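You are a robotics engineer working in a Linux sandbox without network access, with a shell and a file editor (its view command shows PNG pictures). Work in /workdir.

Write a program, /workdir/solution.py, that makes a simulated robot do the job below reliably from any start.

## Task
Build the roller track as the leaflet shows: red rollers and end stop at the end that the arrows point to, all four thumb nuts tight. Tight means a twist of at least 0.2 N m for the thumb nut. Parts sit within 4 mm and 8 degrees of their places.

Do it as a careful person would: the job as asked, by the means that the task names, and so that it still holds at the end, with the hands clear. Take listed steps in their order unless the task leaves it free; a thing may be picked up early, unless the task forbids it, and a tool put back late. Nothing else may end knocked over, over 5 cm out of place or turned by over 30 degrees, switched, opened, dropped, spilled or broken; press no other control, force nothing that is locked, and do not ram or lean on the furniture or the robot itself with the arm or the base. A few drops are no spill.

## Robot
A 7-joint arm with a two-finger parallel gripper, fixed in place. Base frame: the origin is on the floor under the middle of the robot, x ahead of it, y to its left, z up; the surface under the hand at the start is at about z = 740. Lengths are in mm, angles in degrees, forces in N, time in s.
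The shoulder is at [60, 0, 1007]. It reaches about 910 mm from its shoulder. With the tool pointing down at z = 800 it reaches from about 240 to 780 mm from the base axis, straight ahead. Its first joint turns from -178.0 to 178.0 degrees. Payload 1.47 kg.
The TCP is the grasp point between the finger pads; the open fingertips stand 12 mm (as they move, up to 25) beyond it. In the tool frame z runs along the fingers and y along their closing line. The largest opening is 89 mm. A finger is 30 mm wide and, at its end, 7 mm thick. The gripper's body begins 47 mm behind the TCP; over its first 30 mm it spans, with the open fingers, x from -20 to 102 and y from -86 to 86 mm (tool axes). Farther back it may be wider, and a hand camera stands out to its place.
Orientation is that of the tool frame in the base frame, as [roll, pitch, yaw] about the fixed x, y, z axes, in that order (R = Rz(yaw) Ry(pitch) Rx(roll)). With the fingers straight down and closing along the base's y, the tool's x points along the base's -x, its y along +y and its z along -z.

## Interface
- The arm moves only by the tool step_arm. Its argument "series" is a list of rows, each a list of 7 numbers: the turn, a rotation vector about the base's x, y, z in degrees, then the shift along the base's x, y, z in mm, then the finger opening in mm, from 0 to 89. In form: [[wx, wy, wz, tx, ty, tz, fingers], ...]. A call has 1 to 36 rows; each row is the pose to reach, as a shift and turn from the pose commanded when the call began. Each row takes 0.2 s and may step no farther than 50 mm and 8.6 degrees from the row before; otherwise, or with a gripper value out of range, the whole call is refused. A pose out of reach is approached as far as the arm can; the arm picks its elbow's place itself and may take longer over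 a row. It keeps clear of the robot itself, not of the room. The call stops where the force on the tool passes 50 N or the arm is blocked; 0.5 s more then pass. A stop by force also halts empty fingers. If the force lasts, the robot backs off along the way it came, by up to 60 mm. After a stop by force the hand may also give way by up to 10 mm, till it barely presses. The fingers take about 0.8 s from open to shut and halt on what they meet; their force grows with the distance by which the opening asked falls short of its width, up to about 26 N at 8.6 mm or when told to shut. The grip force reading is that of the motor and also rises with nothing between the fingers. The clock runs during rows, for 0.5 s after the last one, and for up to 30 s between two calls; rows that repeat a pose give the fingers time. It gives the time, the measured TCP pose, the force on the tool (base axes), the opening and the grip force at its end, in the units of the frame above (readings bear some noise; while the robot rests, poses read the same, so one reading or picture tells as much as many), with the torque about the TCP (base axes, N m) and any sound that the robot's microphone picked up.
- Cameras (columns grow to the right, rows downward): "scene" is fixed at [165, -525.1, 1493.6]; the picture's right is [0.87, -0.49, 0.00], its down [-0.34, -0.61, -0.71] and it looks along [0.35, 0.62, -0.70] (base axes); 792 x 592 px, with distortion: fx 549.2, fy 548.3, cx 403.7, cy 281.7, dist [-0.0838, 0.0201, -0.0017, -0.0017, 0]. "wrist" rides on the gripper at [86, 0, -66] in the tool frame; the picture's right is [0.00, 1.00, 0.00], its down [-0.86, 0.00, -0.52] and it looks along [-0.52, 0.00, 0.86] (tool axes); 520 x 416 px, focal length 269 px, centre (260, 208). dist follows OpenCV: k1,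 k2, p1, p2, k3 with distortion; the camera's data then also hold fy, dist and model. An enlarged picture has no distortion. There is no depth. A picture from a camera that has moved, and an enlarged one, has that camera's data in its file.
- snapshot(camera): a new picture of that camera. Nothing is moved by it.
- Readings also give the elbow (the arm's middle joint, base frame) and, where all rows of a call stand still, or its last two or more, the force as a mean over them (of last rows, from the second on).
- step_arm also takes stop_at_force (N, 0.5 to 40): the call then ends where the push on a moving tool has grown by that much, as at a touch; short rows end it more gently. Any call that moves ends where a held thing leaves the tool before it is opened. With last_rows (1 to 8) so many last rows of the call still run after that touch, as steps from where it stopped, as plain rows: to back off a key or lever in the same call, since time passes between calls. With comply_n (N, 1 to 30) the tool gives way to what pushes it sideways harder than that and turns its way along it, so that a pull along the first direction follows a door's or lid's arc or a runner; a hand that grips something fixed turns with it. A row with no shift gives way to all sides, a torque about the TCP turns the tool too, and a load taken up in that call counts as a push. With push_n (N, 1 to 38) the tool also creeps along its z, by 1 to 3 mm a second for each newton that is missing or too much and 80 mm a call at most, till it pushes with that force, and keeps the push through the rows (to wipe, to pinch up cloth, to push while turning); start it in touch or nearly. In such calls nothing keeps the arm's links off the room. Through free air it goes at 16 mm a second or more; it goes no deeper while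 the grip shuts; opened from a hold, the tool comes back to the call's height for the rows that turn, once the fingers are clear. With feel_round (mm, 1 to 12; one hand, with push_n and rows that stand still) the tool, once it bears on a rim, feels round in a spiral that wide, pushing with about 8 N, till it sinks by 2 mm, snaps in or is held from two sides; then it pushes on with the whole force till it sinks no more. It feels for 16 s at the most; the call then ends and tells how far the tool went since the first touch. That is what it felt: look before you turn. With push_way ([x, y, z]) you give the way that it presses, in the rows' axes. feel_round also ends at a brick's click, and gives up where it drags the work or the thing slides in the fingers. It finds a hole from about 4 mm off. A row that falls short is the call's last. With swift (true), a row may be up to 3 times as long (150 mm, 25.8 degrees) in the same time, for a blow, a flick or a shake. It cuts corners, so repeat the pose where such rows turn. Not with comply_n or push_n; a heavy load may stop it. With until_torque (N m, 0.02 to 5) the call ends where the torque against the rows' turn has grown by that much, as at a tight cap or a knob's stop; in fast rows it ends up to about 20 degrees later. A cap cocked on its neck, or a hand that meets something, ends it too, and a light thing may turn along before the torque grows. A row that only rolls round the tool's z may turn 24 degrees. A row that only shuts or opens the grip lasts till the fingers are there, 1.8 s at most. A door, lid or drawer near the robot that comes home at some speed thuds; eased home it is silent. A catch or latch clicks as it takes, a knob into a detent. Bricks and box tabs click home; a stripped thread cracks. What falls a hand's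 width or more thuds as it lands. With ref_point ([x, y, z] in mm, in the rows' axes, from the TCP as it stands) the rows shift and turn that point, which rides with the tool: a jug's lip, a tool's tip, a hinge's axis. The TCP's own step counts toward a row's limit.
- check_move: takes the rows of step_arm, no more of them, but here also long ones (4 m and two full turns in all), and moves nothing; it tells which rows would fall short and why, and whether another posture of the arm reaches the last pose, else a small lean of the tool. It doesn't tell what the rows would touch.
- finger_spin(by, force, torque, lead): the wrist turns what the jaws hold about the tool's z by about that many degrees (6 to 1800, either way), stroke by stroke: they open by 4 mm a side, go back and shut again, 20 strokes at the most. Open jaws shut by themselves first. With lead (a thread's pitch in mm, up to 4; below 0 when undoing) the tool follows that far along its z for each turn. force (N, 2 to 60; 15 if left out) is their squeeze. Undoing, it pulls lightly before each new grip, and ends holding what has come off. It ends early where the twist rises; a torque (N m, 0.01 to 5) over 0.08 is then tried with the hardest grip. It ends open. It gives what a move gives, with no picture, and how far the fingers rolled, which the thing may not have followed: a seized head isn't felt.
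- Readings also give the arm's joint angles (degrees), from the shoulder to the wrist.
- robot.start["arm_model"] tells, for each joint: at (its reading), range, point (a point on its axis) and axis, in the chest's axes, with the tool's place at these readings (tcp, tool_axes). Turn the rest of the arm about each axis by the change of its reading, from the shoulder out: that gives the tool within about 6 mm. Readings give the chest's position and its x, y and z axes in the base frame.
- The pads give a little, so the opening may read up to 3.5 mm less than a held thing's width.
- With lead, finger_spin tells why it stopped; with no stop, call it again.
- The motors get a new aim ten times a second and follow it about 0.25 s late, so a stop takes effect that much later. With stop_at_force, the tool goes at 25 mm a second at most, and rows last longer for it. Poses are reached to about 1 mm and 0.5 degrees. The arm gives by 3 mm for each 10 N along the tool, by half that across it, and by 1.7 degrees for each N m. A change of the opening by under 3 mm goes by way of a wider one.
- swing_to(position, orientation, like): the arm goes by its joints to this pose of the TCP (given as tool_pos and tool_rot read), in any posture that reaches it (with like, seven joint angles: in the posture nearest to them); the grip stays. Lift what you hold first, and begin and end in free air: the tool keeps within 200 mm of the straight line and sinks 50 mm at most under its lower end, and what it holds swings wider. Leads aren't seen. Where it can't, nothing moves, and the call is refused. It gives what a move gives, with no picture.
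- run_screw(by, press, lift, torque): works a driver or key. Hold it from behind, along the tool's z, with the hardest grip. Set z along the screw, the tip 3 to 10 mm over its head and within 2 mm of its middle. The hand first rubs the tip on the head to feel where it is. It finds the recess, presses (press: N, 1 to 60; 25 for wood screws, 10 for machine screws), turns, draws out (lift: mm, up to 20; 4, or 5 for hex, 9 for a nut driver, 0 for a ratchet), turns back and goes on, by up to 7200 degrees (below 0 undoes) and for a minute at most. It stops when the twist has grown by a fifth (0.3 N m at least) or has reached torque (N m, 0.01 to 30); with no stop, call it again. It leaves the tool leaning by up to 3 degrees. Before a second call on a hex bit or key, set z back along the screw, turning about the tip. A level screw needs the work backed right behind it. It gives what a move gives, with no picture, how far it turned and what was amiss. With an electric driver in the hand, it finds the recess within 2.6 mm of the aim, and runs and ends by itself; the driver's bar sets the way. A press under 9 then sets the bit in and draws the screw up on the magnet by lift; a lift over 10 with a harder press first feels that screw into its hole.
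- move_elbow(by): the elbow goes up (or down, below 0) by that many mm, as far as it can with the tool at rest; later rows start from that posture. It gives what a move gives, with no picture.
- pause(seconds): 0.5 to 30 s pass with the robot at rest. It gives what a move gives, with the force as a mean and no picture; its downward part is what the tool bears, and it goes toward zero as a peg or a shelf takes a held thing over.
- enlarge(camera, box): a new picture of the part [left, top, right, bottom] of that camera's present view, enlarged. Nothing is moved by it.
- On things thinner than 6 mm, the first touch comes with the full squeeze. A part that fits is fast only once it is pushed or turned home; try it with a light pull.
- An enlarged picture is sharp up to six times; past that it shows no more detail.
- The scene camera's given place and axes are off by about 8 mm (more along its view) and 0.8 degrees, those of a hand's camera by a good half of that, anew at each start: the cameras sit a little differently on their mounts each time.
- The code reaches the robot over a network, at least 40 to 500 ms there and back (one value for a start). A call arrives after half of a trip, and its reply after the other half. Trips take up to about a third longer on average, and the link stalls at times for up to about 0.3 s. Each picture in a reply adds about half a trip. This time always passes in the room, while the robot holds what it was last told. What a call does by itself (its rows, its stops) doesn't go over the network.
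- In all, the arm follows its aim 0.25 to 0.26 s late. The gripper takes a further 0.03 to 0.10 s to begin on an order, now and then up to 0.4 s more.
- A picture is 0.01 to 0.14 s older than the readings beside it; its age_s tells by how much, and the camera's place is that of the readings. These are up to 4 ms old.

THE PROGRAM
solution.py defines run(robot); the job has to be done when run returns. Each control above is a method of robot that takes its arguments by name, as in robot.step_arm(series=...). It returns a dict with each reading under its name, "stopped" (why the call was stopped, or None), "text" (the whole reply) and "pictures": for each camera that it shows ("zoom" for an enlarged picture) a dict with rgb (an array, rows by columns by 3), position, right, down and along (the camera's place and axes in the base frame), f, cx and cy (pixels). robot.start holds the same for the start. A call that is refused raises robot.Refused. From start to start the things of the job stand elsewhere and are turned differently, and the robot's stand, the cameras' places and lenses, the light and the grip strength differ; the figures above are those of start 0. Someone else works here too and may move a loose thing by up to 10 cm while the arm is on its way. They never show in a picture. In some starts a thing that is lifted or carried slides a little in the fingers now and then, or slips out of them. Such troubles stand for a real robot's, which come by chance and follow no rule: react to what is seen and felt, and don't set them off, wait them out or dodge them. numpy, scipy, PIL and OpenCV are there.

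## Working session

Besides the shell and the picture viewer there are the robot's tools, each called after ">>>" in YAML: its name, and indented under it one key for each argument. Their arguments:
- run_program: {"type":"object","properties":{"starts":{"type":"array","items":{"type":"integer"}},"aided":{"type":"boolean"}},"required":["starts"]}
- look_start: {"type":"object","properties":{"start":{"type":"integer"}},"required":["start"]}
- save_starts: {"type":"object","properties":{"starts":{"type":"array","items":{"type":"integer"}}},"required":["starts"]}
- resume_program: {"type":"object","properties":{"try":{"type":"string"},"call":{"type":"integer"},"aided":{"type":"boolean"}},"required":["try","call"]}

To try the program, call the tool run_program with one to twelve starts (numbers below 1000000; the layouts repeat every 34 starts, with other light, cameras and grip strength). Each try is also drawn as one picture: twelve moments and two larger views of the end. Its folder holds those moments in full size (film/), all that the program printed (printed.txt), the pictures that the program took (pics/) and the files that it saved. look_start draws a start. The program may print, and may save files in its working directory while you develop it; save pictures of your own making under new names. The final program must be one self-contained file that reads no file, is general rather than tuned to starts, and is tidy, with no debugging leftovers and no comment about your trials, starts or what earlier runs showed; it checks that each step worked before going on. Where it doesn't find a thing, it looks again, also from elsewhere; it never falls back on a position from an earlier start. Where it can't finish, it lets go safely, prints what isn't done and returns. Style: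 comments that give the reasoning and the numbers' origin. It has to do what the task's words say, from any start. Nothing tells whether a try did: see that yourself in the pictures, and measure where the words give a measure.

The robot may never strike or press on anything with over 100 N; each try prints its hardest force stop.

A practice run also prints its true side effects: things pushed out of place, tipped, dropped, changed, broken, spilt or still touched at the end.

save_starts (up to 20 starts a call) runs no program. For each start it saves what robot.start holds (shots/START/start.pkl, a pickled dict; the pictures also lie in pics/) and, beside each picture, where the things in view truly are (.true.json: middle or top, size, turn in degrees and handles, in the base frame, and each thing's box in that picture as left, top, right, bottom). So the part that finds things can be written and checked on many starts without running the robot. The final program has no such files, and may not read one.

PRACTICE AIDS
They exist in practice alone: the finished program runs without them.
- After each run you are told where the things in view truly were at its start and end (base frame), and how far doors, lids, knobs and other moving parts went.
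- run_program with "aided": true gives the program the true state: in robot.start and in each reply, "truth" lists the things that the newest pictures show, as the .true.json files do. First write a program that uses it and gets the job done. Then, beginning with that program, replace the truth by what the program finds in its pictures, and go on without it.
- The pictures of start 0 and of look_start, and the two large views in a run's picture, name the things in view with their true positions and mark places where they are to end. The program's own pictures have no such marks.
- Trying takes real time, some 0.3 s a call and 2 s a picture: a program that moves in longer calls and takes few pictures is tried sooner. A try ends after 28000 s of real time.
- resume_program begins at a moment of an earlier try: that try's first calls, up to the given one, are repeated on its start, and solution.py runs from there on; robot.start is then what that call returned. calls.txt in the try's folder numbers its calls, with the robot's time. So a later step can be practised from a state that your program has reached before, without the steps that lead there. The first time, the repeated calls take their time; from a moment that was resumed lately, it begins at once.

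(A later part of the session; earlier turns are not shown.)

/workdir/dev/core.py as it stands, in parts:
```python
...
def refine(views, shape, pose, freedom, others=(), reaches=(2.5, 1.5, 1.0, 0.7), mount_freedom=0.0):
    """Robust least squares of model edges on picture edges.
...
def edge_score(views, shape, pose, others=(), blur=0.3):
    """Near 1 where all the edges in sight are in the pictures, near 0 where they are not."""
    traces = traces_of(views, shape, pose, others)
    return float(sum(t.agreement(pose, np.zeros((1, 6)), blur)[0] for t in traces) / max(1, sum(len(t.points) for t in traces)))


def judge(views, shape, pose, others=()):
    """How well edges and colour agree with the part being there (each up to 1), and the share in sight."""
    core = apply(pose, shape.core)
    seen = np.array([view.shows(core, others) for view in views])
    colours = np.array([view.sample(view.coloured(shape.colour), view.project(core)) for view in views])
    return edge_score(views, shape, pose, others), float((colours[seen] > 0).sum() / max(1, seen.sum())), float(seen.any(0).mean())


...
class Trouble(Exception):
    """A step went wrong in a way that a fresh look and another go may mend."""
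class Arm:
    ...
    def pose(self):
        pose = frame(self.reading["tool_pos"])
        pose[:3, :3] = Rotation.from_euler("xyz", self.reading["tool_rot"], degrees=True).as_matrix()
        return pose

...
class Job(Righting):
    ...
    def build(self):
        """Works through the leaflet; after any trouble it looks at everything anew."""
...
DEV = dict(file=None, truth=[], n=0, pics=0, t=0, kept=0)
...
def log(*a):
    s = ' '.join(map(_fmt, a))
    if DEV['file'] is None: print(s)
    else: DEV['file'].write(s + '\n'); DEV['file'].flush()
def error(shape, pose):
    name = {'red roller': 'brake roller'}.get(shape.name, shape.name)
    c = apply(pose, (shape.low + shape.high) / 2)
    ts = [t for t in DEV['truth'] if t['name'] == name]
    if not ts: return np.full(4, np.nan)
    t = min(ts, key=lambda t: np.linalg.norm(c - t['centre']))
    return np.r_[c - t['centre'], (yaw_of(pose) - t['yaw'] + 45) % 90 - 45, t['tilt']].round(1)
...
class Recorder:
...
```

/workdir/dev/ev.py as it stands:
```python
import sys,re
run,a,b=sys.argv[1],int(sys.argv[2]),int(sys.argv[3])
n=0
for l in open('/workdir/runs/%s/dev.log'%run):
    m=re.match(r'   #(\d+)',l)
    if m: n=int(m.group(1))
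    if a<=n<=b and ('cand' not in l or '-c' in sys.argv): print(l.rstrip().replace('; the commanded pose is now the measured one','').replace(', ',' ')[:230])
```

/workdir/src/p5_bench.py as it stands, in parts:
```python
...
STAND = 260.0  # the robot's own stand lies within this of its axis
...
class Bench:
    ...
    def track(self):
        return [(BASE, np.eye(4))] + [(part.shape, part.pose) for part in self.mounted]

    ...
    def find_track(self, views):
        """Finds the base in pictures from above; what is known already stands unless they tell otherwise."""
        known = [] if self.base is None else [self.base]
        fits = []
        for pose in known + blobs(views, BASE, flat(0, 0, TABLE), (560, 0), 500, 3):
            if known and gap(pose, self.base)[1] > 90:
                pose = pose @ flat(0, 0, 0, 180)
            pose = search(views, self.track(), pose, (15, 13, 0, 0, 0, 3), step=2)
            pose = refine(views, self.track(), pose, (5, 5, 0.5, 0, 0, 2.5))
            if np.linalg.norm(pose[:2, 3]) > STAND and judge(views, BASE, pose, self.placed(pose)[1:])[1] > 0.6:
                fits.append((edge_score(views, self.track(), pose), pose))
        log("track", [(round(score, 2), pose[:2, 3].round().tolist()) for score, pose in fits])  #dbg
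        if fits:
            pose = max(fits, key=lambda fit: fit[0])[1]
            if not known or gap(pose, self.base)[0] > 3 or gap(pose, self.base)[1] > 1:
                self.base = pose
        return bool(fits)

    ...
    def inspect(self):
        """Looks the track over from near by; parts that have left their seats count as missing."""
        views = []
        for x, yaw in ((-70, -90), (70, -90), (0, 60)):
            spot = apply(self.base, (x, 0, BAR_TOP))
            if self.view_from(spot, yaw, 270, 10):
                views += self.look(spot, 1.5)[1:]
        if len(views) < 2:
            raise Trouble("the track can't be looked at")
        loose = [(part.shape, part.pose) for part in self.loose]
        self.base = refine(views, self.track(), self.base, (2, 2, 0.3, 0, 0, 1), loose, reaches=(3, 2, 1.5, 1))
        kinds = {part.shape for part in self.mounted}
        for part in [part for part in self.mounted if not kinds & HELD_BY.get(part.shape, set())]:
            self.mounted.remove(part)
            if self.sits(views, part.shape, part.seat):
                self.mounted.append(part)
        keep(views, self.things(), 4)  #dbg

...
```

```bash
cd /workdir; cat dev/build.py dev/hooks.py dev/sol_main.py dev/sol_slip.py; ls dev; ls runs | tail -30; cat solution.py | tail -40
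```

```text
import glob,sys,re
src='\n\n'.join(open(f).read().rstrip()+'\n' for f in sorted(glob.glob('/workdir/src/p*.py')))
open('/workdir/dev/core.py','w').write(src+'\n\n'+open('/workdir/dev/hooks.py').read())
final=''.join(l.replace('#fin ','') for l in src.splitlines(True) if not l.rstrip().endswith('#dbg'))
compile(final,'final','exec'); assert not re.search(r'\b(DEV|log\((?![a-z(])|keep\(|save_state)',final.replace('np.log(','')), 'debug left'
open('/workdir/dev/final.py','w').write(final)
# ---- development hooks
import pickle, time, os
np.set_printoptions(precision=2, suppress=True, linewidth=250)
DEV = dict(file=None, truth=[], n=0, pics=0, t=0, kept=0)
def _fmt(a):
    if isinstance(a, (float, np.floating)): return '%.2f' % a
    if isinstance(a, tuple): return '(' + ' '.join(map(_fmt, a)) + ')'
    return str(a)
def log(*a):
    s = ' '.join(map(_fmt, a))
    if DEV['file'] is None: print(s)
    else: DEV['file'].write(s + '\n'); DEV['file'].flush()
def error(shape, pose):
    name = {'red roller': 'brake roller'}.get(shape.name, shape.name)
    c = apply(pose, (shape.low + shape.high) / 2)
    ts = [t for t in DEV['truth'] if t['name'] == name]
    if not ts: return np.full(4, np.nan)
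    t = min(ts, key=lambda t: np.linalg.norm(c - t['centre']))
    return np.r_[c - t['centre'], (yaw_of(pose) - t['yaw'] + 45) % 90 - 45, t['tilt']].round(1)
def draw(v, things, zoom=1.5):
    im = cv2.resize(v.rgb.clip(0, 255).astype('u1'), None, fx=zoom, fy=zoom, interpolation=cv2.INTER_CUBIC)
    for i, (sh, pose) in enumerate(things):
        t = Trace(v, sh, pose, things[:i] + things[i + 1:])
        if len(t.points):
            for q in v.project(apply(pose, t.points)): cv2.circle(im, tuple(np.int32(((q + .5) * zoom - .5) * 8)), 5, (255, 0, 255) if i == 0 else (0, 255, 0), -1, cv2.LINE_AA, 3)
    return im
def keep(views, things, n=1):
    if DEV['file'] is None: return
    if n == 1: im = draw(views[-1], things)
    else:
        ims = [cv2.resize(draw(v, things), (390, 312), interpolation=cv2.INTER_AREA) for v in views[:4]]
        ims += [ims[0] * 0] * (4 - len(ims)); im = np.vstack([np.hstack(ims[:2]), np.hstack(ims[2:])])
    cv2.putText(im, str(DEV['n']), (5, 20), 0, .6, (255, 0, 0), 2)
    cv2.imwrite('fit/%04d.jpg' % DEV['n'], im[..., ::-1])
PLAINKEYS = ('t','tool_pos','tool_rot','force','mean force','moment','grip_width','grasp_force','joint angles','elbow','chest position','chest axes',"joints allow a turn about the tool's z of")
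class Recorder:
    def __init__(s, robot):
        s.r = robot; s.start = robot.start; s.Refused = robot.Refused
        DEV['file'] = open('dev.log', 'w'); DEV['truth'] = robot.start.get('truth', []); os.makedirs('fit', exist_ok=True)
        s.f = open('calls.pkl', 'wb'); pickle.dump(('start', {}, robot.start), s.f)
    def __getattr__(s, name):
        def call(**k):
            r = getattr(s.r, name)(**k); DEV['n'] += 1
            pickle.dump((name, k, r), s.f); s.f.flush()
            if r.get('truth'): DEV['truth'] = r['truth']
            if 'tool_pos' in r:
                extra = [l[:28] if l.startswith('stopped in row') and 'as much as was asked' in l else l for l in r['text'].split('\n') if l.split(':')[0] not in PLAINKEYS and not l.startswith('truth')]
                last = np.round(k['series'][-1], 1).tolist() if 'series' in k else ''
                log('   #%d' % DEV['n'], name[:5], last, 't', r['t'], r['tool_pos'], r['tool_rot'], 'F', r['force'], 'g', r['grip_width'], r['grasp_force'], *extra)
            return r
        return call
SHAPES = [BASE, RAIL, BAR, NUT, PLAIN, BRAKE, SENSOR, STOP, BRIDGE, LEAFLET, SPOOLS, ARROWS]
class _P(pickle.Pickler):
    def persistent_id(s, o):
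        if isinstance(o, Shape): return o.name
        if isinstance(o, Recorder): return 'robot'
def save_state(job, extra=None):
    with open('state_%04d.pkl' % DEV['n'], 'wb') as f: _P(f).dump((job.__dict__, extra))
def load_state(path, robot):
    class U(pickle.Unpickler):
        def persistent_load(s, pid): return robot if pid == 'robot' else [x for x in SHAPES if x.name == pid][0]
    d, extra = U(open(path, 'rb')).load(); job = Job.__new__(Job); job.__dict__.update(d)
    DEV['n'] = int(path[-8:-4])
    return job, extra
def calls(folder):
    out = []
    with open(folder + '/calls.pkl', 'rb') as f:
        while True:
            try: out.append(pickle.load(f))
            except Exception: return out
import sys
sys.path.insert(0, '/workdir/dev')
import core, traceback
core.DEV['quick'] = True
def run(robot):
    try:
        core.run(core.Recorder(robot))
    except Exception as e:
        core.log(traceback.format_exc()); print('crashed', traceback.format_exc()[-600:])
import sys
sys.path.insert(0, '/workdir/dev')
import core, traceback, zlib
from core import *
DEV['quick'] = True
_init, _swing = Bench.__init__, Arm.swing
def init(self, robot):
    _init(self, robot); DEV['job'] = self
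def swing(self, start, joints, goal):
    job = DEV['job']; plan = DEV['plan']; k = len(job.mounted)
    if not job.held or k not in plan or sys._getframe(2).f_code.co_name != 'offer':
        return _swing(self, start, joints, goal)
    f, tilt = plan.pop(k)
    poses = self.kinematics.way(start, joints, 3.5)
    n = max(1, int(round(f * (len(poses) - 1))))
    if n > 12: self.swing_ok = _swing(self, start, start + (joints - start) * (n - 4) / (len(poses) - 1), poses[n - 4]); poses = poses[n - 4:]; n = 4
    seq = poses[1:n + 1] + (poses[n + 1:] + [poses[-1]] * 3)[:3]
    rows = [np.r_[turn_of(p @ inv(self.aim)), p[:3, 3] - self.aim[:3, 3]] for p in seq]
    log('INJECT', job.held.shape.name, f, poses[n][:3, 3], 'in base', apply(inv(job.base), poses[n][:3, 3]), DEV['n'])
    w = float(job.width + 5)
    self.reading = self.robot.step_arm(series=np.c_[rows, [0] * (n - 1) + [w] * 4].tolist(), swift=True)
    self.aim = self.pose
    self.rows([np.zeros(6)], [0]); self.aim = self.pose
    return False
Bench.__init__, Arm.swing = init, swing
def run(robot):
    rng = np.random.default_rng(zlib.crc32(np.asarray(robot.start['pictures']['scene']['rgb'])[::50, ::50].tobytes()))
    ks = [rng.choice([0, 1, 10, 11, 10, 11]), rng.integers(2, 10), rng.integers(12, 16), rng.integers(16, 19)]
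    DEV['plan'] = {int(k): (rng.uniform(0.25, 1.0), 0) for k in ks}
    rec = Recorder(robot); log('plan', DEV['plan'])
    try:
        core.run(rec)
    except Exception as e:
        log(traceback.format_exc()); print('crashed', traceback.format_exc()[-600:])
__pycache__
basic.py
build.py
core.py
dimfit.py
ends.py
ev.py
exam.py
final.py
hooks.py
lg.sh
moves.py
pics.py
sheet.py
sol_drop.py
sol_feel.py
sol_main.py
sol_seq.py
sol_slip.py
tr.sh
vis.py
013_start41
013_start44
013_start47
013_start49
013_start50
013_start51
013_start52
013_start53
014_start38
015_start36
016_start51
017_start38
018_start36
019_start3
020_start12
020_start38
021_start12
022_start35
022_start45
022_start46
022_start68
022_start70
022_start71
022_start72
022_start73
022_start77
022_start81
022_start83
022_start87
023_start0
import sys
sys.path.insert(0, '/workdir/dev')
from core import *
def run(robot):
    r = Recorder(robot); arm = Arm(r)
    p = robot.start['pictures']['scene']; eye = np.array(p['position'])
    at = np.array([430., -130, 1000])
    for yaw, lean, opening in ((-34, 40, 32), (56, 40, 32), (-34, 40, 89)):
        bearing = np.degrees(np.arctan2(*(at - eye)[1::-1]))
        pose = flat(*at, bearing) @ frame(turn=(0, -0.0, 0)) @ flat(0, 0, 0, yaw + 34) @ DOWN
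        j = arm.kinematics.posture(pose)
        arm.swing(np.array(arm.reading['joint angles']), j, pose); arm.fingers(opening)
        q = np.array([p['right'], p['down'], p['along']]) @ (at + (0, 0, 70) - eye); c = q[:2] / q[2] * p['f'] + (p['cx'], p['cy'])
        r.enlarge(camera='scene', box=[c[0] - 150, c[1] - 125, c[0] + 150, c[1] + 100])
```

```bash
cd /workdir; ls runs/023_start0 runs/023_start0/pics; cat dev/exam.py dev/tr.sh dev/lg.sh dev/ends.py; nproc; free -g
```

```text
runs/023_start0:
calls.pkl
calls.txt
dev.log
film
film.png
fit
pics
printed.txt
solution.py

runs/023_start0/pics:
000_scene.json
000_scene.png
000_wrist.json
000_wrist.png
004_zoom.json
004_zoom.png
import sys; sys.path.insert(0,'/workdir/dev')
from core import *
import core, glob
def cases(run, only=None):
    c=calls('/workdir/runs/'+run)
    for f in sorted(glob.glob('/workdir/runs/%s/state_*.pkl'%run)):
        n=int(f[-8:-4])
        if only and n not in only: continue
        job,extra=load_state(f,None)
        if extra is None: continue
        shape,spot,k=extra[:3]
        idx=[i for i in range(n+1) if c[i][0]=='enlarge'][-k:]
        views=[View(c[i][2]['pictures']['zoom'],88.7,job.eyes) for i in idx]
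        DEV['truth']=sum([c[i-1][2].get('truth') or [] for i in idx],[])
        yield n,job,shape,spot,views
def tile(views,things,text,lump=None):
    ims=[]
    for v in views[:4]:
        im=draw(v,things,1.0)
        ims.append(cv2.resize(im,(390,312),interpolation=cv2.INTER_AREA))
    ims+=[ims[0]*0]*(4-len(ims)); im=np.hstack(ims); cv2.putText(im,text,(5,18),0,.55,(255,0,0),2); return im
if __name__=='__main__':
    rows=[]
    for a in sys.argv[1:]:
        run,*ns=a.split(':')
        for n,job,shape,spot,views in cases(run,[int(x) for x in ns]):
            t=time.time(); others=job.things()
            lump=cloud(views,shape,spot,TABLE,others+[(ARROWS,job.base)],job.over_table)
            if len(lump)<20: print(run,n,shape.name,'nothing'); rows.append(tile(views,[],'%s:%d'%(run,n))); continue
            pose=evened(shape,fit_anyhow(views,shape,lump,others))
            log(run,n,shape.name,len(lump),judge(views,shape,pose,others),pose[:3,3],'tilt',tilt_of(pose),error(shape,pose),'%.1fs'%(time.time()-t))
            rows.append(tile(views,[(shape,pose)],'%s:%d'%(run,n)))
    cv2.imwrite('/tmp/z.png',np.vstack(rows[:5])[...,::-1])
for d in /workdir/runs/$1_start*; do echo "--- ${d##*start}"; awk '/^=====/{p=$0} /^TROUBLE/{c[p]++; print substr(p,7) " -> " substr($0,9)} /left the tool|sound/{print "      " $1, $2, "t", $(index($0,"swing")?4:11), substr($0, index($0," g "), 90)} /Error/{print}' $d/dev.log | cut -c1-160 | head -${2:-9}; done
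# lg.sh RUN a b : log without the routine lines
python3 /workdir/dev/ev.py $1 $2 $3 | grep -v -E "^(travel|  confirm)|^   #[0-9]+ swing .*[0-9]$" | cut -c1-${4:-190}
import sys,glob,cv2,numpy as np
# ends.py RUN start... : last film frame of each, cropped
ims=[]
for s in sys.argv[2:]:
    s,*k=s.split(':')
    f=sorted(glob.glob('/workdir/runs/%s_start%s/film/*.png'%(sys.argv[1],s)))[int(k[0]) if k else -1]
    im=cv2.imread(f); im=cv2.resize(im,(600,int(600*im.shape[0]/im.shape[1])),interpolation=cv2.INTER_AREA); cv2.putText(im,s,(5,22),0,.8,(0,0,255),2); ims.append(im)
while len(ims)%3: ims.append(ims[0]*0)
cv2.imwrite('/tmp/z.png',np.vstack([np.hstack(ims[i:i+3]) for i in range(0,len(ims),3)]))
2
               total        used        free      shared  buff/cache   available
Mem:               3           0           3           0           0           3
Swap:              0           0           0
```

View /workdir/runs/023_start0/pics/004_zoom.png

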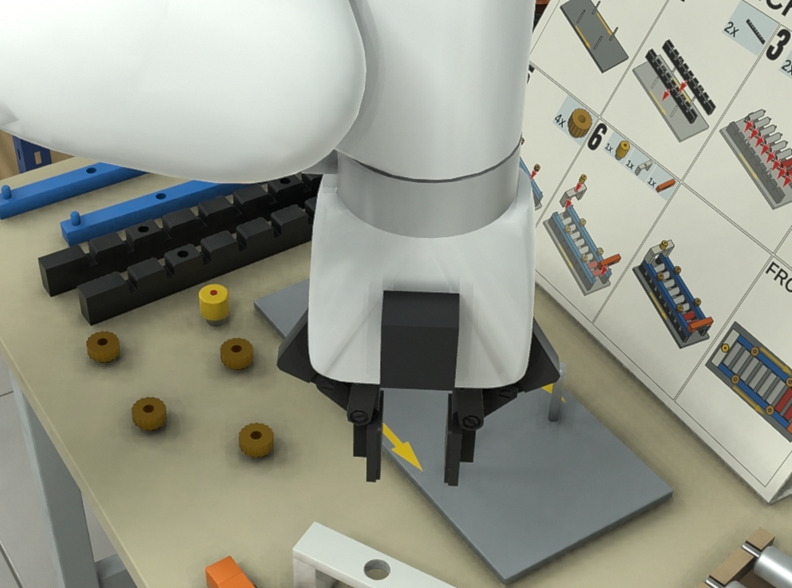

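```bash
cd /workdir; python3 - <<'E'
import re
p='src/p5_bench.py'; s=open(p).read()
old=s[s.index("            if np.linalg.norm(pose[:2, 3]) > STAND and judge(views, BASE"):s.index("        log(\"track\"")]
new='''            # The base fits with a score of 0.4 to 0.6, anything else with under 0.2.
            score = edge_score(views, self.track(), pose)
            if np.linalg.norm(pose[:2, 3]) > STAND and score > 0.28:
                fits.append((score, pose))
'''
s=s.replace(old,new)
old=s[s.index("        self.base = refine(views, self.track(), self.base, (2, 2, 0.3"):s.index("        kinds = {part.shape")]
new='''        base = refine(views, self.track(), self.base, (2, 2, 0.3, 0, 0, 1), loose, reaches=(3, 2, 1.5, 1))
        log("inspect", edge_score(views, self.track(), base, loose), error(BASE, base))  #dbg
        if edge_score(views, self.track(), base, loose) < 0.35:
            raise Trouble("the track is not where it was")
        self.base = base
'''
s=s.replace(old,new)
open(p,'w').write(s)
E
grep -h "^track" runs/0{13,22}_start*/dev.log | head -40
```

```text
track [(0.52, [705.0, -10.0]), (0.05, [266.0, -250.0]), (0.04, [325.0, 361.0])]
track [(0.42, [708.0, -7.0]), (0.42, [708.0, -7.0]), (0.09, [363.0, -29.0]), (0.06, [299.0, 363.0])]
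track [(0.55, [708.0, -6.0]), (0.55, [708.0, -6.0]), (0.06, [363.0, 10.0]), (0.06, [275.0, -286.0])]
track [(0.53, [708.0, -6.0]), (0.53, [708.0, -6.0]), (0.06, [363.0, 42.0]), (0.06, [275.0, -284.0])]
track [(0.54, [708.0, -6.0]), (0.54, [708.0, -6.0]), (0.06, [363.0, -29.0]), (0.07, [276.0, 337.0])]
track [(0.53, [708.0, -6.0]), (0.53, [708.0, -6.0]), (0.06, [363.0, -27.0]), (0.04, [280.0, 339.0])]
track [(0.52, [708.0, -6.0]), (0.52, [708.0, -6.0]), (0.05, [363.0, 30.0]), (0.06, [283.0, -286.0])]
track [(0.54, [708.0, -6.0]), (0.54, [708.0, -6.0]), (0.09, [276.0, 330.0]), (0.05, [363.0, -23.0])]
track [(0.4, [717.0, -40.0]), (0.04, [271.0, -277.0]), (0.08, [296.0, 364.0])]
track [(0.02, [290.0, -294.0]), (0.03, [367.0, -14.0])]
track [(0.04, [368.0, 0.0]), (0.04, [269.0, -285.0]), (0.47, [714.0, -42.0]), (0.05, [368.0, 3.0])]
track [(0.02, [252.0, -267.0]), (0.05, [368.0, 3.0])]
track [(0.06, [363.0, -8.0]), (0.04, [265.0, -281.0]), (0.07, [363.0, 13.0])]
track [(0.07, [363.0, 29.0]), (0.05, [268.0, -282.0]), (0.07, [362.0, 4.0])]
track [(0.08, [363.0, 29.0]), (0.07, [268.0, -287.0]), (0.07, [363.0, 5.0])]
track [(0.07, [363.0, 29.0]), (0.06, [269.0, -287.0]), (0.06, [363.0, -34.0])]
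track [(0.07, [363.0, 25.0]), (0.05, [268.0, -284.0]), (0.06, [363.0, -10.0])]
track [(0.07, [363.0, 28.0]), (0.04, [265.0, -282.0]), (0.06, [363.0, -35.0])]
track [(0.48, [729.0, 18.0]), (0.04, [296.0, 335.0])]
track [(0.6, [706.0, 17.0]), (0.6, [706.0, 17.0]), (0.06, [369.0, 10.0]), (0.07, [259.0, 323.0])]
track [(0.05, [369.0, 11.0]), (0.03, [295.0, 341.0])]
track [(0.48, [604.0, 94.0]), (0.11, [255.0, -185.0]), (0.16, [256.0, 188.0])]
track [(0.46, [612.0, 96.0]), (0.46, [612.0, 96.0]), (0.1, [264.0, -14.0]), (0.1, [264.0, -391.0])]
track [(0.42, [612.0, 95.0]), (0.42, [612.0, 95.0]), (0.1, [265.0, -14.0]), (0.1, [264.0, -391.0])]
track [(0.45, [680.0, 20.0]), (0.1, [320.0, -200.0]), (0.06, [283.0, 331.0])]
track [(0.58, [675.0, 18.0]), (0.05, [313.0, -11.0]), (0.58, [676.0, 18.0]), (0.05, [313.0, -366.0])]
track [(0.04, [313.0, 13.0]), (0.03, [313.0, -364.0]), (0.08, [234.0, 329.0])]
track [(0.06, [235.0, 342.0]), (0.05, [319.0, -17.0]), (0.04, [318.0, -374.0])]
track [(0.16, [219.0, 337.0]), (0.11, [313.0, -19.0]), (0.06, [313.0, -364.0])]
track [(0.16, [219.0, 338.0]), (0.13, [313.0, 18.0]), (0.07, [313.0, -370.0])]
track [(0.17, [218.0, 343.0]), (0.11, [313.0, -24.0]), (0.06, [318.0, -367.0])]
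track [(0.18, [218.0, 343.0]), (0.12, [313.0, -24.0]), (0.07, [313.0, -370.0]), (0.05, [289.0, 331.0])]
track [(0.17, [219.0, 337.0]), (0.1, [318.0, -22.0]), (0.07, [313.0, -370.0])]
track [(0.16, [219.0, 338.0]), (0.1, [313.0, -18.0]), (0.07, [313.0, -370.0])]
track [(0.38, [645.0, 143.0]), (0.07, [309.0, -176.0])]
track [(0.51, [648.0, 135.0]), (0.05, [318.0, -21.0]), (0.51, [648.0, 135.0]), (0.03, [312.0, -384.0])]
track [(0.52, [648.0, 136.0]), (0.06, [313.0, -20.0]), (0.05, [313.0, 262.0]), (0.52, [648.0, 136.0])]
track [(0.53, [648.0, 136.0]), (0.06, [313.0, -20.0]), (0.53, [648.0, 136.0]), (0.04, [313.0, -380.0])]
track [(0.06, [313.0, -20.0]), (0.03, [313.0, -380.0])]
track [(0.07, [313.0, -24.0]), (0.07, [313.0, -18.0]), (0.5, [648.0, 136.0]), (0.06, [320.0, -368.0])]
```

```bash
cd /workdir; python3 - <<'E'
p='dev/hooks.py'; s=open(p).read()
s=s.replace("            r = getattr(s.r, name)(**k); DEV['n'] += 1\n","            if DEV['n'] > DEV.get('cap', 1e9): raise RuntimeError('call cap')\n            r = getattr(s.r, name)(**k); DEV['n'] += 1\n")
open(p,'w').write(s)
open('dev/mk.py','w').write('''# mk.py [cap] : self-contained, logging solution.py
import sys,subprocess
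subprocess.check_call(['python3','/workdir/dev/build.py'])
s=open('/workdir/dev/core.py').read()
s+="""
_run = run
DEV['cap'] = %d
def run(robot):
    import traceback
    try:
        _run(Recorder(robot))
    except Exception as e:
        log(traceback.format_exc()); print('crashed', traceback.format_exc()[-600:])
""" % (int(sys.argv[1]) if len(sys.argv)>1 else 900)
open('/workdir/solution.py','w').write(s)
''')
E
python3 dev/mk.py 900; df -h /workdir | tail -1; du -sh runs; tail -3 runs/020_start38/calls.txt; tail -2 runs/013_start49/calls.txt
```

```text
/dev/vda        252G   14G   68G  17% /
13G	runs
377 566.3 s swing_to
378 566.4 s snapshot
379 566.6 s enlarge
491 827.5 s snapshot
492 827.6 s enlarge
```

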